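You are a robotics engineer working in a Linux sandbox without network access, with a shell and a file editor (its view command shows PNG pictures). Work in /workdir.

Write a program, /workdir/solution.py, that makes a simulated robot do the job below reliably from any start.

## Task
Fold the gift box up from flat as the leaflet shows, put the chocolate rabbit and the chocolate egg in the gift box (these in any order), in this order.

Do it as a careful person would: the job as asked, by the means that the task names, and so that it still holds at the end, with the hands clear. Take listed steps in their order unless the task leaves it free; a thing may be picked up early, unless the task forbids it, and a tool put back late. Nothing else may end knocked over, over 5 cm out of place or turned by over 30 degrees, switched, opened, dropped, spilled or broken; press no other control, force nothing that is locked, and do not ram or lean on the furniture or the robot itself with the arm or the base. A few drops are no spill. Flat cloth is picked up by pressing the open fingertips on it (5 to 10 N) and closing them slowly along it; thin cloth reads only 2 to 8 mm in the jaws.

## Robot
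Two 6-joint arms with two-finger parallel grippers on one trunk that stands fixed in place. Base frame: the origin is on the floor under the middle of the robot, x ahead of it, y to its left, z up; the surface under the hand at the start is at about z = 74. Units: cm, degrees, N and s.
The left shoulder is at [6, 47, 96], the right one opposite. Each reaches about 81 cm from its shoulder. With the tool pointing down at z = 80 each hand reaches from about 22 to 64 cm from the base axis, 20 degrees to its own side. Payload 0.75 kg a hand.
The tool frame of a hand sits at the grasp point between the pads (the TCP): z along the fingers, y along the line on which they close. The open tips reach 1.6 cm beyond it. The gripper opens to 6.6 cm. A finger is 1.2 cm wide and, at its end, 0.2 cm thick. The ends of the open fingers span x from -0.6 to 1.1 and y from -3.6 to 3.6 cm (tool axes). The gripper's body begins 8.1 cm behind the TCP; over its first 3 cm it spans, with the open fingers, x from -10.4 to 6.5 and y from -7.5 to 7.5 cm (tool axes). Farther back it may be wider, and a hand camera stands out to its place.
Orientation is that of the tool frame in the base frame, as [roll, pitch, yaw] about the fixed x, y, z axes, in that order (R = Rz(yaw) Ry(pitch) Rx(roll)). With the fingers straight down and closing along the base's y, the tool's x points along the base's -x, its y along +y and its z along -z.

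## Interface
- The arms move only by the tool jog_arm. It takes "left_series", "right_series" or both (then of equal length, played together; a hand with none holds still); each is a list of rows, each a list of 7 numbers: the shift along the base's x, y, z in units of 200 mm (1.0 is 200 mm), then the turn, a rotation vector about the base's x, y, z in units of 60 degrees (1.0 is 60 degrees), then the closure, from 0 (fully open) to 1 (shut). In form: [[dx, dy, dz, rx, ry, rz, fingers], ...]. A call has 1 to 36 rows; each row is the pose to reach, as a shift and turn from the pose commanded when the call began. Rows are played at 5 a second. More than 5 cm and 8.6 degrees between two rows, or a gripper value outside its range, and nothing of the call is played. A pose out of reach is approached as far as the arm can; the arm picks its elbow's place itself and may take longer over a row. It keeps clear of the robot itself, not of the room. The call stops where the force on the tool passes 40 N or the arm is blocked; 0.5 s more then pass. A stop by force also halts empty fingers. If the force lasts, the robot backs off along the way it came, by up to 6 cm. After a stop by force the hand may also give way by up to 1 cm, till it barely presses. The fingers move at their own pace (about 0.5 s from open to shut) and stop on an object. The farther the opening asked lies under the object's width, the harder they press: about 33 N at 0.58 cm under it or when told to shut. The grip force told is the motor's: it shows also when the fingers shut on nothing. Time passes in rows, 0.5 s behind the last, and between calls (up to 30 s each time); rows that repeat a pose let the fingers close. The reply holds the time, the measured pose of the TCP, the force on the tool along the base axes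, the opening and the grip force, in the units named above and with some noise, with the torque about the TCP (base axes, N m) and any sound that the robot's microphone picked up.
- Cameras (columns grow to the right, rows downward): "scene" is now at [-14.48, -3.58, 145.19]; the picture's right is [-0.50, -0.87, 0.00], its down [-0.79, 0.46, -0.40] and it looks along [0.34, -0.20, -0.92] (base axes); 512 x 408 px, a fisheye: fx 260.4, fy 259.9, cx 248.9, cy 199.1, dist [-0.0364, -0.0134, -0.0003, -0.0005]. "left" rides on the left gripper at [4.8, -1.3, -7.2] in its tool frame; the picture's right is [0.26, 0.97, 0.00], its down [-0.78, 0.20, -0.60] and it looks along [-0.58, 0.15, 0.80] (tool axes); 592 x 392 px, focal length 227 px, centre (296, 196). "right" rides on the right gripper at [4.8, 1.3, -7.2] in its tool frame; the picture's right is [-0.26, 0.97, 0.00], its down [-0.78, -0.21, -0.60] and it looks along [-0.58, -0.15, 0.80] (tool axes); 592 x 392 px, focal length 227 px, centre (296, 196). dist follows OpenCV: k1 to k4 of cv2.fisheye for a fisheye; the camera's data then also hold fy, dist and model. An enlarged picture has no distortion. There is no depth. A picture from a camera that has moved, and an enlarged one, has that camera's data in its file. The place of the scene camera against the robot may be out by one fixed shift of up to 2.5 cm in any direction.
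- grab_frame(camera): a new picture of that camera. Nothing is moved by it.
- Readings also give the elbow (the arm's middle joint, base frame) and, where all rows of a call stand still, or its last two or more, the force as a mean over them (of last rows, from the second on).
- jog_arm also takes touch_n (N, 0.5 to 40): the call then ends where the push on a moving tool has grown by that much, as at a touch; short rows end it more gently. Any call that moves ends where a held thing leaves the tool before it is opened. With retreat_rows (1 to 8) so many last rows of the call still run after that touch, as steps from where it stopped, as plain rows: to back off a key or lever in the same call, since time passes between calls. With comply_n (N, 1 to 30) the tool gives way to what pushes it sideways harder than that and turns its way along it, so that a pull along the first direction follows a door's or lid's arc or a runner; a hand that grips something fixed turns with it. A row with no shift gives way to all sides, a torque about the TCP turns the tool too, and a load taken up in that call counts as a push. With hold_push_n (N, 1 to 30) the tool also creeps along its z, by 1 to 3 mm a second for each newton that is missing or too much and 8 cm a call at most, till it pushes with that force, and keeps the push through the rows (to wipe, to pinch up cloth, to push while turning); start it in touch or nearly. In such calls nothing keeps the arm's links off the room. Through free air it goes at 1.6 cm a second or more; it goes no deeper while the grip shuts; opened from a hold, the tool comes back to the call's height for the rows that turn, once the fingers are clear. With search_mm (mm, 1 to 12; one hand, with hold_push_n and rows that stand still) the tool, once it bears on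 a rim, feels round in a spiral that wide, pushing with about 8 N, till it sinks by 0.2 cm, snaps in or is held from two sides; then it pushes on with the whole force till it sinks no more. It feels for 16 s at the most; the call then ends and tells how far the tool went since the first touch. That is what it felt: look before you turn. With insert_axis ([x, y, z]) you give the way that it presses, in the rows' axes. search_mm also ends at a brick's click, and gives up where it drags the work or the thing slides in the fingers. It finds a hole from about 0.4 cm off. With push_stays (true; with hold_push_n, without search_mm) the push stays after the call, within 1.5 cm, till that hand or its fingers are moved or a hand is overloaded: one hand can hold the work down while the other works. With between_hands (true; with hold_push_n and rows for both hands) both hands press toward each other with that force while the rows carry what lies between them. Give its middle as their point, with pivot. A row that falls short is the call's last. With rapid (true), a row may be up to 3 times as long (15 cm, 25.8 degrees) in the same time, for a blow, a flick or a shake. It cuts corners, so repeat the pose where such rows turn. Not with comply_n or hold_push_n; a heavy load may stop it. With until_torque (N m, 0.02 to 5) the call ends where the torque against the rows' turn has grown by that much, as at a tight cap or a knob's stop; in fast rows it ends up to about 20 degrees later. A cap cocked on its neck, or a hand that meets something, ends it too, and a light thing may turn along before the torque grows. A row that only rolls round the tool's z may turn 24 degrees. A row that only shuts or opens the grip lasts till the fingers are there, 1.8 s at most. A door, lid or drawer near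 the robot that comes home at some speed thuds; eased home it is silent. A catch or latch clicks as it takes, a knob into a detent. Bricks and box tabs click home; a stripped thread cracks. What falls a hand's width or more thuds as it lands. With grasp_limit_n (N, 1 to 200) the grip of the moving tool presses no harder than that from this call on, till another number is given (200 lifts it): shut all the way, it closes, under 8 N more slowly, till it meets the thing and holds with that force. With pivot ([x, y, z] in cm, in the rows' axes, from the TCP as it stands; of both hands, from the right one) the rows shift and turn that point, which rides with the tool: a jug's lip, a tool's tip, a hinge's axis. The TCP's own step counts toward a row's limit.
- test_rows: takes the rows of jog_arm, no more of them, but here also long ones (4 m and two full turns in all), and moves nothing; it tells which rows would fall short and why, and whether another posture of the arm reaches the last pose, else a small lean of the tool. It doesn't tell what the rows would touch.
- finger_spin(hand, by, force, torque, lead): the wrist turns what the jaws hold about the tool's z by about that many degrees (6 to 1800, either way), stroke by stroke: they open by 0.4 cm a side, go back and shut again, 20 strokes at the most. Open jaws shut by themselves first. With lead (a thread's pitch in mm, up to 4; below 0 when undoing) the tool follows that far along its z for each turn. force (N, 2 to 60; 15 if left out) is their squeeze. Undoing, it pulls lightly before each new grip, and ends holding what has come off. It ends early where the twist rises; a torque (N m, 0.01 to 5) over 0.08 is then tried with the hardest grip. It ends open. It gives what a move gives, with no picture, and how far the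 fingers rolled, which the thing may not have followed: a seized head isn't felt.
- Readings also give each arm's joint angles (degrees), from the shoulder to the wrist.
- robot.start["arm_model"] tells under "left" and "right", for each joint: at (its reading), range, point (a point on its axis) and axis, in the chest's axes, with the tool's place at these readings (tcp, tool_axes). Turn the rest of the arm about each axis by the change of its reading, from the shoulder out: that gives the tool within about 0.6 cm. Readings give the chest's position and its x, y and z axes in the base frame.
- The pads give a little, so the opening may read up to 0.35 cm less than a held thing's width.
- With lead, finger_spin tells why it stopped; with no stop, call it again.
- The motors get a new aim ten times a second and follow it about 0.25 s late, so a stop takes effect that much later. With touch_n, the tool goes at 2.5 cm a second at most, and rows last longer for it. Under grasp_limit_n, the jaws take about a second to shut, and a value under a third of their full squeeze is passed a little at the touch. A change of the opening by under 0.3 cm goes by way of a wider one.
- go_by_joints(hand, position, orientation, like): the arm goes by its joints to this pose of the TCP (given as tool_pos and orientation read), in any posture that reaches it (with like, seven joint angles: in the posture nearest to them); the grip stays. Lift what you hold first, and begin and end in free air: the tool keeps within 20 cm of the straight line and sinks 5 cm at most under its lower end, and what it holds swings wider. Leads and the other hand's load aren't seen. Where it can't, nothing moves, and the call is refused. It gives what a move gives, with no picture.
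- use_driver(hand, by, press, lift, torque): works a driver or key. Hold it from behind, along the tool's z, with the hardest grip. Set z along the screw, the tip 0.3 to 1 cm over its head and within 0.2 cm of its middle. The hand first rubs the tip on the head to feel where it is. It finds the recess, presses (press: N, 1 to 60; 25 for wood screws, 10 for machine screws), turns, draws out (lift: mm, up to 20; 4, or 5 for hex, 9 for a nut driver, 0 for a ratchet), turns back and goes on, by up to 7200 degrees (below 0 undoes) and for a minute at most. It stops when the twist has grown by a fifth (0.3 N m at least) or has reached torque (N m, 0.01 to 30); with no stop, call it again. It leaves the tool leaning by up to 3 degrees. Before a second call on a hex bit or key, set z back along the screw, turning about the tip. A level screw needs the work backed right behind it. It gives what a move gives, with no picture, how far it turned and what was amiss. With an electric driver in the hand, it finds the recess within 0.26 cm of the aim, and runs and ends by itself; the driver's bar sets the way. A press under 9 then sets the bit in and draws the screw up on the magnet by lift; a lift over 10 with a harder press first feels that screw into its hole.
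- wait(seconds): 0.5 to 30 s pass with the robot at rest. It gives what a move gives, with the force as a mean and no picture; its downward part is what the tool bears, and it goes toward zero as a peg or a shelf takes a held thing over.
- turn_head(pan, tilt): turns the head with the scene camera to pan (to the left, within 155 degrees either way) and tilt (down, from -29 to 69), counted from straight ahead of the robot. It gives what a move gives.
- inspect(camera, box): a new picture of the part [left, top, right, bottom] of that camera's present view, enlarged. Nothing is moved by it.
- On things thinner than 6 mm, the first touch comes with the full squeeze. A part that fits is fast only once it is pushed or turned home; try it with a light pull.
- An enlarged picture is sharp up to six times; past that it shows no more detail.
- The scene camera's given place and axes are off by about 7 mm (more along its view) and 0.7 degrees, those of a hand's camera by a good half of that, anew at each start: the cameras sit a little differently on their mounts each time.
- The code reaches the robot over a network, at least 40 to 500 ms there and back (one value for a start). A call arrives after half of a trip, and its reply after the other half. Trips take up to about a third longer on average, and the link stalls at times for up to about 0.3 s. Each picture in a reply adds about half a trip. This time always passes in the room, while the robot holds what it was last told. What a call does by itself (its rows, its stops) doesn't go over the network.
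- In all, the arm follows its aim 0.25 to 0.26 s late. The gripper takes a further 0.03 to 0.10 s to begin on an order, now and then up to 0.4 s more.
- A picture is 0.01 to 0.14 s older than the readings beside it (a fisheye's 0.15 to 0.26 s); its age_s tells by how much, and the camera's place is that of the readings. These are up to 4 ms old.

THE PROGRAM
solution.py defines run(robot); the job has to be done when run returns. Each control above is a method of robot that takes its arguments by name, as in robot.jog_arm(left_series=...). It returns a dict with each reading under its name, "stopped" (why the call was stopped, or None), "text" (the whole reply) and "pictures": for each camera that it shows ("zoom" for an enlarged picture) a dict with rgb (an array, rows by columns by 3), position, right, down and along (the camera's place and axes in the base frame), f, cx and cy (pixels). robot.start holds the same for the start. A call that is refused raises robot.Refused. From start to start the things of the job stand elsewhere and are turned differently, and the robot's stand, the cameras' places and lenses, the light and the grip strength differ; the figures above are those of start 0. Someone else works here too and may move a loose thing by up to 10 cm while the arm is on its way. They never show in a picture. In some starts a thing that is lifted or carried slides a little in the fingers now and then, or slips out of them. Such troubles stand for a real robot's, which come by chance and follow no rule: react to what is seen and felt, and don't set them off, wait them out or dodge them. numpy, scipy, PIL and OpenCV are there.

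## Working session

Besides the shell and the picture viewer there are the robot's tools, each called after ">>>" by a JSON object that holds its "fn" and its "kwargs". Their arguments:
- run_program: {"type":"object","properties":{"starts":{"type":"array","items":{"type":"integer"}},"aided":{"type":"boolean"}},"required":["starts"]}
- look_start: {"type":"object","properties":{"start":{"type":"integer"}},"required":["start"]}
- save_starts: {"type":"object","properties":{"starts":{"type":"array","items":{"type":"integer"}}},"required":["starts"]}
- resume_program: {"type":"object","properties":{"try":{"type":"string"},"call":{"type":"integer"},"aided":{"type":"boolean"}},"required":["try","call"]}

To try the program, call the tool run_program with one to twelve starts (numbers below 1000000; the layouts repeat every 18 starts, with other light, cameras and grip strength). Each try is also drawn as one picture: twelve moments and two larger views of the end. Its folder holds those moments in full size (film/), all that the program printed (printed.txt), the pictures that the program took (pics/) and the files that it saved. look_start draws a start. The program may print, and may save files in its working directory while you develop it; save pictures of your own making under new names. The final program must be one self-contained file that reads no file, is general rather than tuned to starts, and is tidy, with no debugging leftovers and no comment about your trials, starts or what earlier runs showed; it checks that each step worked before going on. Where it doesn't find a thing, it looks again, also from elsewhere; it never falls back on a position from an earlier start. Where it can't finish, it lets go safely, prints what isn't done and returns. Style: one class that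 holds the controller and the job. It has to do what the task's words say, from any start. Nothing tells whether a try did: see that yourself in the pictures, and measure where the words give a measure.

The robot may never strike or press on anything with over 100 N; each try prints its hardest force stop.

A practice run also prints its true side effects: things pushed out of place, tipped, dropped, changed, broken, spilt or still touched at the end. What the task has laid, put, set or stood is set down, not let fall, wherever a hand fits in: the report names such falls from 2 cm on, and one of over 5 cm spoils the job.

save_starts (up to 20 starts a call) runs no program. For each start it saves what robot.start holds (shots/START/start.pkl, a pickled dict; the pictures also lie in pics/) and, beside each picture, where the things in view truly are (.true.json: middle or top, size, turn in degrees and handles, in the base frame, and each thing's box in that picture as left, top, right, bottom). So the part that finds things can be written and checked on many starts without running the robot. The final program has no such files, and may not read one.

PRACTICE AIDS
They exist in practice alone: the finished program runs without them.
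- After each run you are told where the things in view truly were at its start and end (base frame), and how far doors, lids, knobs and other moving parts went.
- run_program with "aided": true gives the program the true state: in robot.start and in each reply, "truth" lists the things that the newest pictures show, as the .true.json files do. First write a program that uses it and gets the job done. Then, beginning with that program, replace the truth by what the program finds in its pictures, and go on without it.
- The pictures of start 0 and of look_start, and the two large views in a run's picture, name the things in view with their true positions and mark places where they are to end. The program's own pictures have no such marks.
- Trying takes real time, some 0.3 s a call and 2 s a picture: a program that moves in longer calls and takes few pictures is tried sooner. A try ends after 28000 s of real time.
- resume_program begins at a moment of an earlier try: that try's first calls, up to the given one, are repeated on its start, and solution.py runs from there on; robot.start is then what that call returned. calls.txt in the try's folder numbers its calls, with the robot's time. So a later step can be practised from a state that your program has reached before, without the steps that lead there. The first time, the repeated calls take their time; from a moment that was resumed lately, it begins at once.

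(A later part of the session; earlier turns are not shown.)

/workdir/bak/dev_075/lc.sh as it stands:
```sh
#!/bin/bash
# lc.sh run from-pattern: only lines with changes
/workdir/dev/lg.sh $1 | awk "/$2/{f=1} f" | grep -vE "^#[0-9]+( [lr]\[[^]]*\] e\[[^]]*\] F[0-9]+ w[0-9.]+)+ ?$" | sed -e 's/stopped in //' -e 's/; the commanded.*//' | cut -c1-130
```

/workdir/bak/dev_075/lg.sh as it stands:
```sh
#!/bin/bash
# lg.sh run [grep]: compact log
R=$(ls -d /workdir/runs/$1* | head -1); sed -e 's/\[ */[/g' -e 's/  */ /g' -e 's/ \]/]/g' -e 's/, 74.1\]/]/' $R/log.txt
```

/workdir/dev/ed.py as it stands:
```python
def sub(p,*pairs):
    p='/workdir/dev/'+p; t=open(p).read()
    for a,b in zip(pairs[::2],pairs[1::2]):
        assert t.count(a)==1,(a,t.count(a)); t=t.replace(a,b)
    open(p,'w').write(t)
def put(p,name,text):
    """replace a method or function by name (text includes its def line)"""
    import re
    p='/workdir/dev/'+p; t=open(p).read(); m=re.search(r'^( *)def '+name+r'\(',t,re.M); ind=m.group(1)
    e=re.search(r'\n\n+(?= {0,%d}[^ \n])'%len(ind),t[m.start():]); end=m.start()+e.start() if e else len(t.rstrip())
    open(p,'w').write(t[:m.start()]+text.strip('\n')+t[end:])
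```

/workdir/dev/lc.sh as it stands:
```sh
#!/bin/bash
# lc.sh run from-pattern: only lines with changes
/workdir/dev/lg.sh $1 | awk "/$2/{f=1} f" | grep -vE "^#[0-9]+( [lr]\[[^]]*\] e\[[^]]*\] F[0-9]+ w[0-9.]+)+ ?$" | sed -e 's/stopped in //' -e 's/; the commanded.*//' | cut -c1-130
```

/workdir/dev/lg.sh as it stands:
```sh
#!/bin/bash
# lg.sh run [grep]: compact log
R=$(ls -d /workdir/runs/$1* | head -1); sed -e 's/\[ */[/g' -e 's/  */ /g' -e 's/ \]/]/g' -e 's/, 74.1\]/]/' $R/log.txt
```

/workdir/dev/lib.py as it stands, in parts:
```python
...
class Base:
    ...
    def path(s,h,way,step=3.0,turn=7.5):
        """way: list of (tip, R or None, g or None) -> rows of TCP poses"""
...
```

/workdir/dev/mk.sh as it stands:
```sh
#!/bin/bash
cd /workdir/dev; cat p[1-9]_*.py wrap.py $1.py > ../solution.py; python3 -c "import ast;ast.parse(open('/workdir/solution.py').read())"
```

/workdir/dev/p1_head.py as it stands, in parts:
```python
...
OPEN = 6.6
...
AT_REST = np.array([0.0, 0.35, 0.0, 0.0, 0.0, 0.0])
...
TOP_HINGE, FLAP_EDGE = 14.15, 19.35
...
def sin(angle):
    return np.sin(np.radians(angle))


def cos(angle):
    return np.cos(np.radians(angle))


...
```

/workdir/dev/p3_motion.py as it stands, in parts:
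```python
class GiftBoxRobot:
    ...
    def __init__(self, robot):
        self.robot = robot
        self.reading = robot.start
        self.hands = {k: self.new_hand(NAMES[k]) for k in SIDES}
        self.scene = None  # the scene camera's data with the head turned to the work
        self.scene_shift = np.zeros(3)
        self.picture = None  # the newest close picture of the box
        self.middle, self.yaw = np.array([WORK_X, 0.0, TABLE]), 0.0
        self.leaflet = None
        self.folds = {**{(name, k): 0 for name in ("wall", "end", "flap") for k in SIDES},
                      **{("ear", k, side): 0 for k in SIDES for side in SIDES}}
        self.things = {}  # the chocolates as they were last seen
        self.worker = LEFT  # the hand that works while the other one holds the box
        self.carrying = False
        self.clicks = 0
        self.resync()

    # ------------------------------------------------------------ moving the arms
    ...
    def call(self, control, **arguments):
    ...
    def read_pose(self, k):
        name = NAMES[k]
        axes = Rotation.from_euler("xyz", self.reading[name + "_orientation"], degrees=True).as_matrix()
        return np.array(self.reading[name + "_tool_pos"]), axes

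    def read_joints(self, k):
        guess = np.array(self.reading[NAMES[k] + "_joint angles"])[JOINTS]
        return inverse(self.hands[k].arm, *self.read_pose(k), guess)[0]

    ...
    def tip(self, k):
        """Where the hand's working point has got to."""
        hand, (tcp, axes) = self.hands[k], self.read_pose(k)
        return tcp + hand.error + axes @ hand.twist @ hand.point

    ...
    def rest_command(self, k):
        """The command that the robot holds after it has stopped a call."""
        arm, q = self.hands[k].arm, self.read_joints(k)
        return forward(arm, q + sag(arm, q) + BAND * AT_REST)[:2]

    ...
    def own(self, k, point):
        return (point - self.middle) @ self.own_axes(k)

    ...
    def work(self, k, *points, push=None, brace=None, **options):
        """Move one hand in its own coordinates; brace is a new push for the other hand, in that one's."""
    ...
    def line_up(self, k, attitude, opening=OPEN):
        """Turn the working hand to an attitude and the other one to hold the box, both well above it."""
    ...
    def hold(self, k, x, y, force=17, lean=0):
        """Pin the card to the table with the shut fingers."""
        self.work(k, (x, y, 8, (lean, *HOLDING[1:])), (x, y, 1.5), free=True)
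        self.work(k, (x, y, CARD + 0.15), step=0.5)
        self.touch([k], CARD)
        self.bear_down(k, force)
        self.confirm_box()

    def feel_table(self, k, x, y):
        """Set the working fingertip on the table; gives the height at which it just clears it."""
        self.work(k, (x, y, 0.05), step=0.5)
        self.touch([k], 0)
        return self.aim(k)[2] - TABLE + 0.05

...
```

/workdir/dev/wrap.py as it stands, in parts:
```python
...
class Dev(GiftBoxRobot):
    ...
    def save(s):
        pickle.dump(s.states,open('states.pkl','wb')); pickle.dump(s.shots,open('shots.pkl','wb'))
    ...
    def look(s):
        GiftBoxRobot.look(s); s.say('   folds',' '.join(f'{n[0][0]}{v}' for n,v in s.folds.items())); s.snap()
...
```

```bash
cd /workdir; dev/lg.sh 075_start12 | sed -n '/== raise_wall\[1\]/,$p' | cut -c1-150 | head -90
```

```text
== raise_wall[1] #211
#212 l[-0.2 15. 11.1] e[-0.2 -0. 0.1] F7 w6.6 r[-0.1 10.9 11.1] e[-0.1 -0.1 0.1] F16 w0.0
#213 glance [0. 0.] err [-0.4 -0.3] 
#214 l[11.8 2.7 1.7] e[-0.2 -0.3 0.2] F14 w6.6
#215 r[0.8 1.5 1.8] e[0.1 -0. 0.3] F9 w0.0
#216 r[0.7 1.5 0.5] e[-0. 0. 0.] F20 w0.0
#217 r[0.7 1.5 0.5] e[-0. -0. 0.] F19 w0.0
#218 r[0.7 1.5 0.5] e[-0. 0. -0.] F26 w0.0
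#219 r[0.7 1.5 0.5] e[-0. 0. -0.] F15 w0.0
#220 glance [0.1 0.1] err [-0.3 -0.3] 
#221 l[12. 2.8 0.2] e[0. -0.2 0.2] F14 w6.6
#222 l[12.1 2.8 0.2] e[0.1 -0.2 0.1] F12 w6.6
#223 l[11.1 3. 0.4] e[0.3 0. 0.2] F18 w6.6
#224 l[10.8 3.1 1.3] e[0.2 0.1 0.5] F21 w6.6 r[0.8 1.6 0.5] e[-0. 0. -0.] F17 w0.0 FW=20
#225 l[8.1 3.1 3.7] e[0.4 0.1 0.6] F18 w6.6 box=[31.2, 4.4]98,0 FW=67
#226 l[3.5 3.3 3.] e[0.2 0.3 -0.] F14 w6.6 FW=137 LFE=-3 RFE=-3
#227 l[3.1 3.3 2.5] e[0.4 0.3 0.2] F18 w6.6 FW=146 LFE=-24 RFE=-24
#229 l[9.1 3. 3.4] e[0.1 -0. -0.1] F14 w6.6 r[0.8 1.6 0.5] e[0.1 -0. -0.] F11 w0.0 FW=93 LFE=-35 RFE=-35
#230 l[9.5 5. 8.2] e[0.5 0. 0.2] F15 w6.6
#231 l[9.4 5.2 8.1] e[0.4 0.2 0.1] F16 w6.6 r[0.8 1.5 0.5] e[0. -0.1 -0.] F8 w0.0
#232 l[9.6 5.1 9.3] e[0.6 0.1 0.3] F9 w6.6 r[0.6 1.3 9.1] e[-0.2 -0.3 0.1] F10 w0.0
#233 l[8.7 19.9 14.4] e[0.3 -0. 0.4] F8 w6.6 r[-2.7 21.5 14.1] e[-0.2 -0.2 0.1] F18 w0.0
#234 look [30.9 4.1] 8.9 scale 1.000 err [-0.3 -0.3] 0.9 
 folds w94 w86 e0 e0 f20 f20 e-15 e-15 e-15 e105
#235 egg r0 [35.8 -32.] y327 m0.13 true [36.3, -31.9] -139.0
#235 rabbit r0 [34.6 40.3] y347 m0.12 true [35.7, 41.1] -14.0
== drag[] #235
#236 l[-0.1 11.9 7.3] e[-0.1 0.2 0.] F6 w0.0 r[-0.1 11.7 7.3] e[-0.1 0. -0.] F7 w0.0
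#237 l[-0.1 12. 1.3] e[-0.1 0.3 -0.2] F5 w0.0 r[0. 11.9 1.3] e[0. 0.2 -0.2] F8 w0.0
#238 glance [0. 0.] err [-0.3 -0.3] 
#239 l[-0.1 11.8 0.4] e[-0. 0.2 0.1] F16 w0.0 r[0.1 11.8 0.4] e[0. 0. 0.1] F18 w0.0
#240 l[-0. 11.7 0.3] e[0. 0.1 0.] F13 w0.0 r[-0.1 11.7 0.4] e[-0.1 -0.1 0.1] F15 w0.0
#241 l[-0. 11.7 0.4] e[0. 0. -0.] F16 w0.0 r[-0.1 11.7 0.4] e[-0.1 -0.1 0.] F15 w0.0
#242 l[2.8 11.2 0.4] e[-0.7 0.1 -0.] F32 w0.0 r[-2.6 12. 0.3] e[0.5 -0.4 -0.1] F31 w0.0 box=[33.8, 4.5]98,0
#243 l[-0.1 11.7 0.4] e[-0.1 -0. 0.1] F10 w0.0 r[-0.1 11.6 0.4] e[-0.1 -0.1 0.] F17 w0.0 box=[34.4, 4.5]98,0
#244 l[0.4 11.5 9.2] e[0.4 -0.2 0.2] F9 w0.0 r[-0.2 11.7 9.1] e[-0.2 0. 0.1] F10 w0.0
#245 l[5.4 20.2 14.1] e[0.3 -0.3 0.1] F9 w0.0 r[0.5 20.8 14.1] e[-0.2 -0.3 0.1] F18 w0.0
#246 look [34. 4.2] 8.6 scale 1.000 err [-0.4 -0.3] 0.6 
== fold_ears[1, [1, -1]] #246
#247 l[0.1 14.9 11.] e[0.1 -0.1 -0.] F11 w3.6 r[-0.2 10.8 11.1] e[-0.2 -0.2 0.1] F18 w0.0
#248 glance [-0. -0.] err [-0.4 -0.3] 
#249 r[0. 2.9 1.6] e[0. -0.1 0.1] F6 w0.0
#250 r[0.1 2.9 0.5] e[0.1 -0.1 0.1] F17 w0.0
#251 r[0.1 2.9 0.4] e[0.1 -0.1 -0.] F17 w0.0
#252 r[0.1 2.9 0.5] e[0.1 -0.1 -0.] F25 w0.0
#253 r[0.1 2.9 0.5] e[0.1 -0.1 -0.] F19 w0.0
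#254 glance [0. 0.] err [-0.4 -0.3] 
#255 l[9.6 13.1 1.4] e[0.3 0.3 0.] F6 w3.6 FW=81 RFE=-27
#256 l[6.5 12.7 1.6] e[0.2 -0.2 0.2] F13 w3.6 FW=84 RFE=10
#257 l[4.6 12. 1.7] e[0.4 -0.2 0.3] F16 w3.6 FW=88 RFE=51
#258 l[3.1 10.2 1.6] e[0.2 -0.1 0.2] F15 w3.6 FW=89 RFE=90
#259 l[4.1 6. 1.5] e[0.1 -0.3 0.1] F14 w3.6 FW=82 RFE=157
#260 l[5.2 5.4 1.4] e[0.1 -0.4 0.] F9 w3.6 RFE=172
#262 l[3.2 12.2 8.5] e[0.3 -0.3 0.5] F9 w3.6 RFE=95
#263 l[-9.4 12.7 1.6] e[-0.1 -0.1 0.2] F7 w3.6
#263 l[-9.4 12.7 1.6] e[0. 0. 0.] F7 w3.6
ERR fold_ears the left hand does not reach that far
== back_off[] #263
#264 l[-9.4 12.7 1.6] e[-0. 0. -0.] F5 w5.1
#265 l[-9.5 13. 9.9] e[-0.2 0.3 -0.1] F9 w5.1
#266 r[1.1 4.2 7.4] e[1. 1.4 -2.6] F10 w0.0 box=[34.0, 3.7, 74.2]98,0
#267 l[-9.5 12.9 10.1] e[-0.2 0.2 0.1] F9 w6.6
#268 l[-9.5 12.9 10.1] e[-0.2 0.2 0.1] F9 w6.6
#269 r[1. 4.2 7.6] e[0.9 1.3 -2.4] F9 w0.0
#270 l[5.4 20.5 13.4] e[-0.2 0.3 -0.6] F12 w6.6 r[1.7 22.8 11.5] e[0.9 1.4 -2.5] F18 w0.0
#271 look [33.6 3.4] 8.5 scale 1.000 err [-0.4 -0.3] 0.5 
 folds w82 w86 e0 e0 f20 f20 e120 e-15 e-15 e-15
#272 egg r0 [36. -31.7] y139 m0.11 true [36.3, -31.9] -139.0
#272 rabbit r0 [34.6 40.3] y344 m0.12 true [35.7, 41.1] -14.0
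== fold_ears[1, [-1]] #272
#273 l[-0.1 15.2 10.6] e[-0.1 0.2 -0.4] F9 w3.6 r[1. 12.3 8.3] e[1. 1.3 -2.7] F17 w0.0
#274 glance [0. 0.] err [-0.4 -0.3] 
#275 r[0.7 4. 0.5] e[0.7 1. -1.] F33 w0.0 box=[34.4, 4.5]98,0
#276 r[-0.3 2.8 0.5] e[-0.3 -0.2 0.1] F30 w0.0 box=[35.2, 5.7]97,0
#277 r[-0.4 2.8 0.5] e[-0.4 -0.2 0.] F25 w0.0
#278 r[-0.3 2.8 0.5] e[-0.3 -0.2 -0.] F35 w0.0
#279 r[-0.3 2.8 0.5] e[-0.3 -0.2 -0.] F28 w0.0
#280 glance [1.3 2.1] err [-0.4 -0.3] FAR
ERR fold_ears the box has moved
== back_off[] #280
#281 l[-1.8 13.2 10.6] e[-0.1 0.1 -0.4] F3 w5.1
#282 l[-1.8 13.2 10.6] e[-0.1 0.1 -0.4] F2 w5.1
#283 r[1.7 5.3 8.3] e[0.2 0.4 -1.7] F11 w0.0
#284 l[-1.8 13.3 10.6] e[-0. 0.2 -0.4] F6 w6.6
#285 l[-1.7 13.2 10.6] e[-0. 0.2 -0.4] F6 w6.6
#286 r[1.6 5.3 8.5] e[0.1 0.4 -1.5] F10 w0.0
#287 l[4.2 19.3 13.9] e[-0.1 0.2 -0.1] F9 w6.6 r[1.6 23. 12.4] e[0.1 0.5 -1.6] F18 w0.0
#288 look [34.7 5.2] 8.1 scale 1.000 err [-0.4 -0.3] 1.1 
 folds w82 w86 e0 e0 f0 f20 e120 e-15 e-15 e-15
#289 egg r0 [36. -31.5] y141 m0.12 true [36.3, -31.9] -139.0
```

```bash
cd /workdir; sed -i 's#R=$(ls -d /workdir/runs/$1\* | head -1)#R=/workdir/runs/$1; [ -d $R ] || R=$(ls -d /workdir/runs/$1* | head -1)#' dev/lg.sh; dev/lg.sh 075_start1 | sed -n '/pick\[.rabbit.\] #35/,/== crease/p' | grep -v '^#[0-9]* glance' | cut -c1-160 | awk '/== drag/{n++} n<1 || /look|==|box=/' | head -60; dev/lg.sh 075_start1 | sed -n '/stow\[.egg.\] #433/,/put\[.egg/p' | cut -c1-160
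```

```text
== pick['rabbit'] #35
 grasp 1 [0. -0.] spin -50 turn 0 room 1.3
#36 l[-13.8 19. 10.5] e[-0.1 0. -0.3] F7 w6.6
#37 rabbit r0 [36.6 25.4] y42 m0.12 true [37.4, 25.4] 37.0
#38 l[-14.5 18.6 9.1] e[-0.1 -0. -0.2] F7 w6.6
#39 l[-14.6 18.7 2.3] e[-0.2 0. -0.1] F7 w6.6
#40 l[-14.6 18.7 1.8] e[-0.2 0. -0.] F6 w6.6
#41 l[-14.7 18.6 1.7] e[-0.4 -0. -0.1] F5 w4.8 rabbit=[36.9, 25.1, 77.9]35,0
#42 l[-14.1 18.6 3.6] e[0.3 -0.1 0.2] F11 w4.8 rabbit=[37.4, 24.7, 79.8]36,1
#43 l[-21. 32.9 3.6] e[0. 0.1 0.3] F16 w4.7 rabbit=[38.2, 42.0, 78.5]28,32
== put['rabbit', 0] #43
#44 l[-21.1 32.9 2.8] e[-0.1 0. -0.1] F8 w4.7 rabbit=[38.8, 41.2, 78.1]29,5
#45 l[-21. 33. 1.7] e[-0. 0.1 0.1] F15 w4.8 rabbit=[38.7, 41.0, 77.9]28,0
#46 l[-21.3 32.9 1.3] e[-0.3 -0. -0.3] F7 w6.2
#47 l[-21. 33.1 12.] e[-0. 0.2 0.2] F11 w6.2
#48 l[-20.9 33.1 14.2] e[0.1 0.3 0.2] F9 w6.2
#49 l[-24.1 28.8 27.2] e[0.2 0.1 0.2] F10 w6.2 r[-14.8 39.1 27.2] e[-0.1 0.3 0.2] F5 w6.6
#50 rabbit r0 [38.6 40.6] y30 m0.08 true [38.7, 41.0] 28.0
#51 l[-14.3 18.3 13.7] e[0. -0. -0.3] F7 w6.2 r[-6.8 18.4 13.6] e[-0. 0.3 -0.4] F14 w6.6
#52 look [39.7 2.] -30.1 scale 1.000 err [0.1 0.2] -0.1 
== drag[] #52
#59 l[-11.7 9.3 0.3] e[0.1 0.3 -0.1] F15 w0.0 r[-0.2 11.2 0.4] e[0.2 0.3 0.] F33 w0.0 box=[38.2, 3.2]70,0
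#64 look [38.4 3.4] -19.4 scale 0.999 err [0.1 0.1] -0.4 
== drag[] #64
#71 l[-7.9 10.6 0.3] e[0.2 0.5 -0.1] F16 w0.0 r[0.1 12. 0.4] e[0.1 0.2 -0.] F27 w0.0 box=[36.9, 3.5]77,0
#75 look [37.1 3.7] -12.6 scale 0.999 err [0.1 0.2] 0.4 
== drag[] #75
#82 l[-5.2 11.5 0.4] e[0.3 0.4 -0.] F16 w0.0 r[0.2 11.9 0.4] e[0. 0.2 -0.] F14 w0.0 box=[36.1, 3.6]81,0
#86 look [36.2 3.7] -9.1 scale 0.999 err [0.1 0.2] -0.1 
== drag[] #86
#93 l[-3.5 11.8 0.4] e[0.4 0.3 -0.] F16 w0.0 r[0. 11.7 0.4] e[0. 0.2 -0.] F22 w0.0 box=[35.7, 3.6]82,0
#97 look [35.8 3.8] -7.4 scale 0.998 err [0.1 0.2] 0.6 
== back_off[] #97
#105 look [35.8 3.8] -7.4 scale 0.999 err [0.1 0.2] 0.6 
== drag[] #106
#113 l[-2.7 12.1 0.3] e[0.5 0.5 -0.] F15 w0.0 r[0. 11.7 0.4] e[0. 0.1 0.] F29 w0.0 box=[35.4, 3.9]85,0
#117 look [35.6 4.1] -5.2 scale 0.999 err [0.1 0.1] -0.2 
== drag[] #117
#121 l[-0. 11.7 0.5] e[-0. -0. 0.2] F7 w0.0 r[-0. 11.8 0.4] e[-0. 0.1 0.1] F13 w0.0 box=[35.7, 4.1]85,0
#124 l[-2.3 11.8 0.4] e[0.1 0.4 -0.] F16 w0.0 r[-0. 11.8 0.4] e[-0.2 -0.1 0.] F19 w0.0 box=[35.2, 4.1]87,0
#128 look [35.3 4.3] -2.9 scale 0.998 err [0.1 0.2] 0.1 
== crease[1] #128
== stow['egg'] #433
== pick['egg'] #433
 grasp -1 [0. -0.] spin 71 turn 20 room 0.7
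#434 r[4.1 34.5 8.3] e[0.6 0.1 -0.2] F9 w6.6
#435 egg r0 [33.6 -32.3] y342 m0.04 true [33.3, -31.7] 71.0
#436 r[3.3 35.9 6.6] e[0.5 0.3 -0.4] F12 w6.6
#437 r[2.8 35.7 2.] e[-0. 0. 0.2] F7 w6.6
#438 r[2.8 35.7 1.3] e[0. 0.1 0.] F8 w6.6
#439 r[2.7 35.7 1.3] e[-0.1 0.1 -0.] F11 w4.6 egg=[33.6, -31.8, 75.5]72,0
#440 glance [0. 0.] err [0.1 0.2] 
 STOP stopped in row 3 (right hand): the held thing left the tool; the commanded pose is now the measured one
#441 r[2.4 35.7 3.2] e[0. 0. 0.] F8 w3.0 egg=[33.9, -31.5, 75.4]75,0
ERR stow stopped in row 3 (right hand): the held thing left the tool; the commanded pose is now the measured one
== back_off[] #441
#442 r[2.5 35.6 3.2] e[0. -0. -0.] F2 w4.5
#443 r[2.4 35.6 9.9] e[-0.1 -0.1 -0.1] F12 w4.5
#444 l[-2. 35.8 27.9] e[-0. -0. -0.] F3 w0.0
#445 r[2.3 35.5 10.] e[-0.2 -0.1 -0.] F11 w6.0
#446 r[2.3 35.5 10.] e[-0.2 -0.1 0.] F10 w6.0
#447 l[-2. 35.8 27.9] e[-0. -0. -0.] F2 w0.0
#448 r[2.4 35.6 13.9] e[-0.1 -0.1 -0.1] F11 w6.0
#449 l[-2.2 35.6 26.7] e[-0.1 -0. -0.3] F6 w0.0 r[3.7 42.4 27.1] e[0.2 0. 0.1] F10 w6.0
#450 egg r0 [33.4 -31.] y345 m0.08 true [33.9, -31.5] 75.0
== stow['egg'] #451
== pick['egg'] #451
 grasp -1 [0. -0.] spin 75 turn 16 room 0.7
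#452 r[3.2 34.3 8.5] e[0.2 -0. -0.] F8 w6.6
#453 egg r0 [34.2 -32.1] y345 m0.05 true [33.9, -31.5] 75.0
#454 r[2.2 35.5 6.9] e[0.1 0. -0.1] F8 w6.6
#455 r[2.1 35.6 1.8] e[-0.1 0.1 -0.] F8 w6.6
#456 r[2.1 35.7 1.3] e[-0.1 0.1 -0.] F8 w6.6
#457 r[2.2 35.7 1.2] e[0. 0.2 -0.1] F7 w4.6
#458 glance [0. 0.] err [0.1 0.2] 
#459 r[2.1 35.5 3.] e[-0.1 0. 0.2] F13 w4.6 egg=[34.2, -31.4, 77.3]75,1
#460 r[-0.2 3.8 8.1] e[-0.2 -0.1 0.1] F29 w4.6 egg=[35.6, 0.4, 82.5]92,1
#461 glance [-0. -0.] err [0.1 0.2] 
== put['egg'] #461
```

```bash
cd /workdir; dev/lg.sh 075_start8 | sed -n '/== right_walls/,$p' | grep -v 'glance' | cut -c1-150 | sed -n '18,100p'
```

```text
#283 l[0.2 3.1 9.1] e[0.2 0. 0.1] F9 w0.0 r[-0.2 11.7 9.3] e[-0.2 0.2 0.3] F10 w6.6
#284 l[2.7 21.4 13.8] e[0.1 -0. -0.2] F13 w0.0 r[-1.3 20.5 14.3] e[-0. -0. 0.3] F15 w6.6
#285 look [34.7 3.5] 2.0 scale 1.001 err [0. -0.] -0.0 
 folds w88 w88 e0 e0 f20 f0 e75 e90 e90 e90
#286 egg r0 [48.8 -37.7] y345 m0.09 true [49.3, -38.0] -99.0
#286 rabbit r0 [46.1 41.2] y331 m0.16 true [46.3, 41.6] -29.0
== curl_flap[1] #286
#287 l[0.2 14.9 10.7] e[0.2 -0.1 -0.3] F14 w6.6 r[-0.1 11.1 11.2] e[-0.1 0.1 0.2] F15 w0.0
#289 l[0.2 20.5 1.3] e[0.2 0.2 -0.2] F8 w6.6
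#290 r[-0.1 3.4 1.8] e[-0.1 0.1 0.3] F5 w0.0
#291 r[-0. 3.4 0.6] e[-0. 0.1 0.2] F8 w0.0
#292 r[-0.1 3.4 0.5] e[-0.1 0.1 0.1] F9 w0.0
#293 r[-0.1 3.3 0.5] e[-0.1 0. -0.] F24 w0.0
#294 r[-0.1 3.4 0.5] e[-0.1 0.1 -0.] F20 w0.0
#296 l[-0.2 20.5 -0.1] e[-0.2 0.3 -0.1] F14 w6.6
#297 l[-0.2 20.4 -0.1] e[-0.2 0.2 -0.2] F9 w6.6
#298 l[0.1 19.4 0.1] e[0.1 0.2 0.] F25 w6.6
#299 l[0.1 19.3 0.1] e[0.1 0.1 0.] F21 w6.6
#300 l[0.2 18.1 3.4] e[0.2 -0.2 0.2] F11 w6.6 RIW=25 RWT=18
#301 l[0.1 19.4 3.2] e[0.1 -0.1 -0.] F17 w6.6 RIW=8 RWT=5
#302 l[0. 20.2 0.3] e[0. -0.1 0.1] F13 w6.6
#303 l[0.1 18.8 1.5] e[0.1 0.3 -0.] F13 w6.6 RIW=16 RWT=11
#304 l[0.2 16.5 3.3] e[0.2 -0.1 0.] F18 w6.6 RIW=31 ROW=8 RWT=21
#305 l[0.2 14.1 3.4] e[0.2 -0.2 0.1] F19 w6.6 RIW=73 RWT=24
#306 l[0.3 12.7 2.9] e[0.3 0.1 -0.3] F17 w6.6 RIW=111
#307 l[0.3 11.9 2.5] e[0.3 -0. -0.1] F18 w6.6 RFE=75 RIW=128 ROW=3 RWT=20
#308 l[0.1 11.1 1.4] e[0.1 -0.1 -0.3] F15 w6.6 RFE=79 RIW=150 ROW=-0
#310 l[0.2 15.9 3.6] e[0.2 -0.1 0.] F16 w6.6 RIW=90 RWT=10
== lift_end[1] #310
#311 l[0. 14.1 4.9] e[0. -0.1 -0.1] F15 w4.0
#312 l[-0. 14. 2.3] e[-0. -0.2 0.1] F16 w4.0
#313 l[0.1 14.4 2.1] e[0.1 0.3 -0.1] F11 w0.2 box=[34.8, 3.4]91,0 RIW=92 RWT=4
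#314 l[-0. 12.5 5.3] e[-0. 0.2 0.1] F26 w0.2 FW=86 RFE=81 RIW=66 ROW=40 RWT=9
#315 l[0.1 13.6 4.1] e[0.1 0.3 -0.] F14 w0.2 RIW=75 ROW=22
#316 l[0.1 13.4 4.1] e[0.1 0. -0.] F14 w5.3 ROW=17
== roll_end[1] #316
#317 l[0.2 13.3 3.8] e[0.2 0.1 -0.2] F6 w6.6 RFE=84
#318 l[0.2 12.9 2.4] e[0.2 0. -0.2] F15 w6.6
#319 l[0.1 9.5 3.7] e[0.1 -0.3 0.2] F12 w6.6 ROW=37
#320 l[-0.1 7.5 5.8] e[-0.1 -0.2 -0.2] F13 w6.6 RFE=88 ROW=79
#321 l[0.1 6.8 6.] e[0.1 0.1 -0.1] F21 w6.6 RBE=90 RFE=90 ROW=90
#322 l[-0.1 7.8 4.7] e[-0.1 -0. -0.1] F9 w3.4 RIW=93
#323 l[-0.3 7.6 4.5] e[-0.3 -0.1 -0.1] F21 w3.3 RIW=101 RWT=11
#324 l[-0.3 7.6 3.9] e[-0.3 -0.1 -0.2] F22 w3.3 RIW=112
#325 l[-0.2 7.7 2.6] e[-0.2 -0. -0.4] F7 w3.3 BW=87 RIW=126 RWT=13
#326 l[-0.2 7.7 1.7] e[-0.2 0. -0.3] F8 w3.3 RIW=129 ROW=89
 STOP stopped in row 7 (left hand): the held thing left the tool; the commanded pose is now the measured one
#328 l[-0.1 8.1 1.2] e[-0.1 -0. -0.4] F10 w2.5 RIW=135 ROW=90 RWT=21
#329 l[-0.2 8.4 1.1] e[-0.2 -0.1 -0.4] F26 w1.9 RIW=132 RWT=32
== latch[1] #329
#330 l[-0.3 8.9 1.1] e[-0.3 -0.1 -0.4] F23 w0.8 RIW=122 RWT=57
#331 l[-0.3 8.9 1.1] e[-0.3 -0.1 -0.] F16 w0.8 RIW=121 RWT=59
#332 l[-0.3 8.9 1.1] e[-0.3 -0.1 0.3] F17 w0.8
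#333 l[-0.3 8.9 1.1] e[-0.3 -0.1 0.5] F20 w0.8
#334 l[-0.2 9.1 0.4] e[-0.2 0.2 -0.2] F11 w2.6 RWT=49
#335 l[-0.3 8.3 1.3] e[-0.3 -0.2 -0.2] F10 w2.6 RIW=118 RWT=41
#336 l[-0.2 8.8 1.4] e[-0.2 -0.1 -0.1] F23 w0.8 RIW=122 RWT=57
#337 l[-0.2 8.8 1.2] e[-0.2 -0.2 0.1] F16 w0.9 RIW=120 RWT=60
#338 l[-0.1 8.8 1.] e[-0.1 -0.1 0.2] F14 w0.9
#339 l[-0.1 8.8 0.8] e[-0.1 -0.2 0.2] F12 w0.9
#340 l[-0. 9.2 0.4] e[-0. 0.3 -0.2] F10 w2.7 RIW=123 RWT=51
#341 l[0.1 8.8 1.4] e[0.1 0.3 -0.1] F4 w2.6 RWT=46
#342 l[-0. 8.9 1.4] e[-0. -0.1 -0.1] F25 w0.8 RWT=57
#343 l[-0. 8.9 1.3] e[-0. -0.1 0.2] F16 w0.9 RIW=119 RWT=60
#344 l[0. 8.9 1.] e[0. -0. 0.2] F13 w0.9
#345 l[-0. 8.9 0.8] e[-0. -0.1 0.2] F11 w0.9
#346 l[0. 9.2 0.4] e[0. 0.3 -0.2] F7 w2.6 RIW=122 RWT=50
#347 l[-0.1 8.5 1.8] e[-0.1 0. 0.3] F14 w2.6 RIW=118 RWT=42
#348 l[0.7 8.9 8.8] e[0.7 -0.1 0.3] F9 w2.6 RBE=88 RFE=88 RIW=90 ROW=52 RWT=31
#349 l[0.7 8.9 8.9] e[0.7 -0.1 0.4] F9 w2.6 r[-0.1 3.5 0.5] e[-0.2 0.2 0.] F6 w0.0
#350 r[-0.2 3.4 8.9] e[-0.2 0.1 -0.1] F9 w0.0
#351 l[3. 21.5 14.3] e[0.4 0.1 0.3] F14 w2.6 r[-0.9 20.4 14.1] e[0.1 -0.2 0.1] F17 w0.0
#352 look [34.9 3.3] 0.8 scale 1.000 err [0. -0.1] -0.2 
 folds w86 w90 e60 e0 f80 f20 e105 e105 e90 e90
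#353 egg unseen true [49.3, -38.0] -99.0
#353 rabbit r0 [46.1 41.1] y333 m0.20 true [46.3, 41.6] -29.0
== curl_flap[1] #353
#354 l[0.2 15.1 11.] e[0.2 0.1 0.] F14 w6.6 r[-0.1 11. 11.] e[-0.1 -0. -0.] F15 w0.0
#356 l[0.2 20.4 1.4] e[0.2 0.1 -0.1] F7 w6.6
#357 r[0. 3.3 1.6] e[0. -0. 0.1] F7 w0.0
#358 r[0.1 3.3 0.5] e[0.1 0. 0.1] F12 w0.0
#359 r[0.1 3.3 0.5] e[0.1 -0. 0.1] F13 w0.0
#360 r[0.1 3.3 0.5] e[0.1 -0. -0.] F24 w0.0
```

```bash
cd /workdir; grep -l hold_push dev/*.py | head
```

```text
(no output)
```

```bash
cd /workdir; cat > /tmp/ed1.py <<'EOF'
import sys; sys.path.insert(0,'/workdir/dev')
from ed import *
put('p3_motion.py','resync','''
    def resync(self, stopped=True):
        """Go on from where the hands are; only a stop changes the pose that the robot holds them at."""
        for k, hand in self.hands.items():
            tcp, axes = self.read_pose(k)
            hand.tcp, hand.axes, hand.q = tcp + hand.error, axes @ hand.twist, self.read_joints(k)
            hand.drag, hand.push = AT_REST.copy(), np.zeros(3)
            if stopped:
                hand.sent, hand.trim, hand.gain = self.rest_command(k), np.zeros(3), 1
''')
sub('p3_motion.py','''            self.resync()
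            raise RuntimeError(f"{control} was''','''            self.resync(False)
            raise RuntimeError(f"{control} was''','''                self.resync()
                raise RuntimeError(f"the {hand.name} hand does not''','''                self.resync(False)
                raise RuntimeError(f"the {hand.name} hand does not''','''                    self.resync()
                    raise RuntimeError(stop or''','''                    self.resync("commanded pose is now" in reply["text"])
                    raise RuntimeError(stop or''')
EOF
python3 /tmp/ed1.py; dev/lg.sh 075_start12 | grep -i short | cut -c1-250; cat > dev/e15.py <<'EOF'
def curl(s,k,L,fine=True):
        def at(lean, *places):
            return [(0, y, table + z, (0, lean, 0)) for y, z in places]
        def face(a,r=3.0):
            return (TOP_HINGE + r * cos(a) + 0.15 * sin(a), 0.15 + r * sin(a) - 0.15 * cos(a))
        def edge(a):
            d=np.interp(a,(15,90-L),(1.1,2.2)); y,z=face(a,5.2)
            return y-d*sin(L), z-d*cos(L)
        s.line_up(k, (0, 10, 0))
        s.hands[k].point = (0.25, k * OPEN / 2, 1.6)
        s.work(k, (0, 20.3, 9), (0, 20.3, 1.5), free=True)
        s.hold(-k, 0, 3.3)
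        table = s.feel_table(k, 0, 20.2)
        s.work(k, *at(10, (19.2, 0)), push=[(0, -1, 0), (0, -2, 0), (0, -4, -1)], step=0.35)
        s.work(k, *at(10, *[(19.2, 0)] * 4), push=(0, -7, -1))
        e, angles = s.own(k, s.tip(k))[1], (2, 5, 9, 14, 20, 26, 32, 38)
        s.work(k, *at(10, *((e - 5.2 + 5.2 * cos(a), 5.2 * sin(a)) for a in angles)),
                  push=[(0, -7 * cos(a - 14), -7 * sin(a - 14)) for a in angles], step=1, dwell=10)
        s.work(k, *at(10, (19.5, 3.2)), push=(0, 0, 0))
        s.work(k, *at(L, (20.6, 2.2), (20.3, 0.35)), step=1.5)
        s.work(k, *at(L, edge(15), edge(25)), push=(0, -2, 0), step=0.5)
        for a in np.linspace(25,90-L,4)[1:]: s.work(k, *at(L, edge(a)), push=(0, -3, 0), step=0.5)
        for a in (75,90,105): s.work(k, *at(L, face(a)), push=(0, -3.5, 0), step=0.5)
        s.work(k, *at(L, face(120)), push=(0, -2, -2), step=0.7, dwell=2)
        s.work(k, *at(L, face(135)), push=(0, -2, -3), step=0.7, dwell=2)
        s.work(k, *at(L, face(145), face(155)), push=(0, -1.5, -4), step=0.7, dwell=2)
        s.call("wait", seconds=8)
        s.work(k, *at(22, *map(face,(135, 120, 105, 90)), (16, 3.5)), push=(0, 0, 0), step=1)
def run(robot):
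    s=Dev(robot,('075_start8',286))
    try:
        curl(s,1,30); s.look(); curl(s,-1,20)
    except RuntimeError as e: print('ERR',e)
    finally: s.save()
EOF
dev/mk.sh e15
```

```text
 left hand out of reach, approached as far as the arm can: row 7 (row 7: the arm would meet the robot's body; short by 0.7 cm and 0.0 degrees)
ERR fold_ears a hand fell short of its pose
```

>>> {"fn": "resume_program", "kwargs": {"try": "075_start8", "call": 286, "aided": true}}

```text
start 8: the program ran to its end; ended at 602 s after 60 calls; force stops 1, the hardest at 40 N; side effects: favour is still touched; picture: runs/076_start8/film.png
truly, at the start (base frame, cm): gift box middle [36.4, -4.1, 74.1], turned 53.0 degrees; chocolate rabbit middle [59.9, 17.3, 77.9], turned -30.0 degrees; gift box inside top [36.1, -3.9, 74.3], turned 53.0 degrees; chocolate egg middle [49.3, -38.0, 75.5], turned -99.0 degrees; boxwood ball middle [39.5, 83.0, 78.6], turned -90.0 degrees; boxwood ball middle [44.7, 83.0, 78.6], turned -90.0 degrees; wooden egg middle [30.3, 80.0, 76.4], turned -90.0 degrees; boxwood ball middle [49.9, 83.0, 78.6], turned -90.0 degrees; gift box left front ear middle [36.1, -18.5, 74.1], turned to 0.0 degrees (shut 90.0, open 0.0); wooden carrot middle [39.5, 89.0, 78.5], turned -90.0 degrees; wooden egg middle [30.3, 87.0, 76.4], turned -90.0 degrees; gift box left outer wall middle [29.3, -13.5, 74.1], turned to 0.0 degrees (shut 90.0, open 0.0); wooden carrot middle [44.7, 89.0, 78.5], turned -90.0 degrees; gift box left wall top middle [27.7, -15.7, 74.1], turned to 0.0 degrees (shut 90.0, open 0.0); boxwood ball middle [55.1, 83.0, 78.6], turned -90.0 degrees; gift box left inner wall middle [26.1, -17.8, 74.1], turned to 0.0 degrees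 (shut 90.0, open 0.0)
truly, at the end (base frame, cm): gift box middle [35.5, 2.4, 74.1], turned 93.0 degrees; chocolate rabbit middle [46.3, 41.6, 77.9], turned -28.0 degrees; gift box inside top [35.1, 2.4, 74.3], turned 93.0 degrees; chocolate egg middle [49.3, -38.0, 75.5], turned -99.0 degrees; gift box left inner wall middle [36.2, -11.4, 77.2], turned to 4.7 degrees (shut 90.0, open 0.0); gift box left wall top middle [36.2, -11.7, 74.6], turned to 91.2 degrees (shut 90.0, open 0.0); gift box right back ear middle [31.5, 11.3, 76.6], turned to 88.7 degrees (shut 90.0, open 0.0); gift box left outer wall middle [36.1, -9.3, 74.2], turned to 0.7 degrees (shut 90.0, open 0.0); gift box right front ear middle [38.9, 12.0, 76.8], turned to 79.6 degrees (shut 90.0, open 0.0); gift box left front ear middle [39.7, -6.4, 76.8], turned to 89.3 degrees (shut 90.0, open 0.0); gift box left back ear middle [32.4, -6.7, 76.6], turned to 90.6 degrees (shut 90.0, open 0.0); gift box back wall middle [29.2, 2.1, 76.6], turned to 86.6 degrees (shut 90.0, open 0.0); gift box right outer wall middle [35.0, 14.0, 75.0], turned to 21.7 degrees (shut 90.0, open 0.0); gift box front wall middle [42.0, 2.7, 76.5], turned to 82.5 degrees (shut 90.0, open 0.0); gift box right wall top middle [34.9, 16.5, 76.1], turned to 4.1 degrees (shut 90.0, open 0.0); gift box right inner wall middle [34.8, 18.7, 77.6], turned to 9.8 degrees (shut 90.0, open 0.0)
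truly, parts that move: gift box left front ear turns from 90 (shut) to 0 (open) degrees: 0 at the start, -36.3 to 162.8 on the way, 89.3 at the end; gift box left outer wall turns from 90 (shut) to 0 (open) degrees: 0 at the start, -0.1 to 13.2 on the way, 0.7 at the end; gift box left wall top turns from 90 (shut) to 0 (open) degrees: 0 at the start, 0 to 153.9 on the way, 91.2 at the end; gift box left inner wall turns from 90 (shut) to 0 (open) degrees: 0 at the start, 0 to 17.1 on the way, 4.7 at the end; gift box front wall turns from 90 (shut) to 0 (open) degrees: 0 at the start, 0 to 148.6 on the way, 82.5 at the end; gift box right back ear turns from 90 (shut) to 0 (open) degrees: 0 at the start, -29.4 to 161.7 on the way, 88.7 at the end; gift box left back ear turns from 90 (shut) to 0 (open) degrees: 0 at the start, -29.4 to 165.4 on the way, 90.6 at the end; gift box right inner wall turns from 90 (shut) to 0 (open) degrees: 0 at the start, 0 to 25.6 on the way, 9.8 at the end
```

```bash
cd /workdir; dev/lc.sh 076 '' | grep -v glance
```

```text
#287 l[0.7 14.8 10.7] e[0.7 -0.2 -0.3] F14 w6.6 r[-0.6 11.3 11.2] e[-0.6 0.3 0.2] F15 w0.0 egg=[49.3, -38.0, 75.5]-99,0 rabbit=[46
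#300 l[0.4 18.1 3.4] e[0.4 -0.1 0.1] F12 w6.6 RIW=26 RWT=16
#301 l[0.3 19.3 3.3] e[0.3 -0.2 -0.] F17 w6.6 RIW=9 RWT=3
#303 l[0.5 18.1 1.2] e[0.5 -0.2 0.1] F11 w6.6 RIW=13 ROW=5 RWT=7
#304 l[0.4 17.5 2.] e[0.4 -0.1 0.2] F10 w6.6 RIW=22 RWT=14
#305 l[0.4 16.6 2.5] e[0.4 -0.2 0.1] F11 w6.6 RIW=20 ROW=12
#306 l[0.3 15.5 3.] e[0.3 -0.2 0.2] F10 w6.6 RIW=21 ROW=18
#307 l[0.4 14.8 3.4] e[0.4 -0.3 0.3] F10 w6.6 FW=85 RFE=74 RIW=18 ROW=26
#308 l[0.2 14. 3.1] e[0.2 -0.3 -0.1] F17 w6.6 RIW=14 ROW=32 RWT=10
#309 l[0.4 13.4 3.1] e[0.4 -0.2 -0.] F17 w6.6 FW=83 RFE=77 RIW=11 ROW=39 RWT=7
#310 l[0.3 12.8 2.7] e[0.3 -0. -0.2] F12 w6.6 ROW=41 RWT=5
#311 l[0.2 12.1 2.1] e[0.2 -0. -0.3] F13 w6.6 ROW=44
#312 l[0.1 11.6 1.1] e[0.1 0.1 -0.6] F16 w6.6 RFE=79
#314 l[0.5 15.8 3.6] e[0.5 -0.2 -0.] F18 w6.6 ROW=31
#316 l[0.6 16. 9.1] e[0.6 0. 0.1] F11 w6.6 r[-0.7 3.2 8.8] e[-0.7 -0.1 -0.2] F9 w0.0 box=[35.3, 2.5, 75.8]92,6 LOW=2 ROW=26
#317 l[2.6 21.1 14.1] e[0.3 -0.2 0.1] F15 w6.6 r[-0.6 20.7 14.1] e[-0.4 0.1 0.1] F17 w0.0 box=[35.4, 2.3]92,0 ROW=22
#318 look [35.4 2.3] 2.2 scale 1.001 err [0. 0.] 0.2 
 folds w84 w88 e20 e0 f0 f20 e75 e90 e90 e90
#332 r[-0.2 18.1 3.4] e[-0.2 -0.1 0.1] F8 w6.6 LIW=16 LWT=24
#333 r[-0. 19.5 3.3] e[-0. -0. 0.] F19 w6.6 LIW=3 LOW=0 LWT=8
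#335 r[-0.2 18.8 0.8] e[-0.2 0.4 -0.2] F14 w6.6 LIW=5 LWT=11
#336 r[-0.4 17.8 2.] e[-0.4 0.2 0.1] F10 w6.6 LIW=12 LOW=4 LWT=19
#337 r[-0.4 16.6 2.8] e[-0.4 -0. 0.2] F12 w6.6 LIW=17 LWT=32
#338 r[-0.3 15.2 3.] e[-0.3 -0.1 0.] F18 w6.6 LIW=13 LOW=12 LWT=37
#340 r[-0.3 14.5 3.2] e[-0.3 0.2 -0.] F22 w6.6 LWT=49
#341 r[-0.3 13.5 3.2] e[-0.3 -0. 0.1] F21 w6.6 LWT=82
#342 r[-0.3 13. 2.7] e[-0.3 0.2 -0.2] F18 w6.6 LOW=8 LWT=103
#343 r[-0.3 12.4 2.1] e[-0.3 0.3 -0.4] F10 w6.6 LIW=12 LOW=4 LWT=126
#344 r[-0.3 12. 1.2] e[-0.3 0.5 -0.4] F19 w6.6 LBE=97 LFE=97 LOW=-0 LWT=150
#346 r[-0.3 15.9 3.6] e[-0.3 -0.1 0.1] F18 w6.6 LBE=91 LFE=89 LIW=5 LWT=91
```

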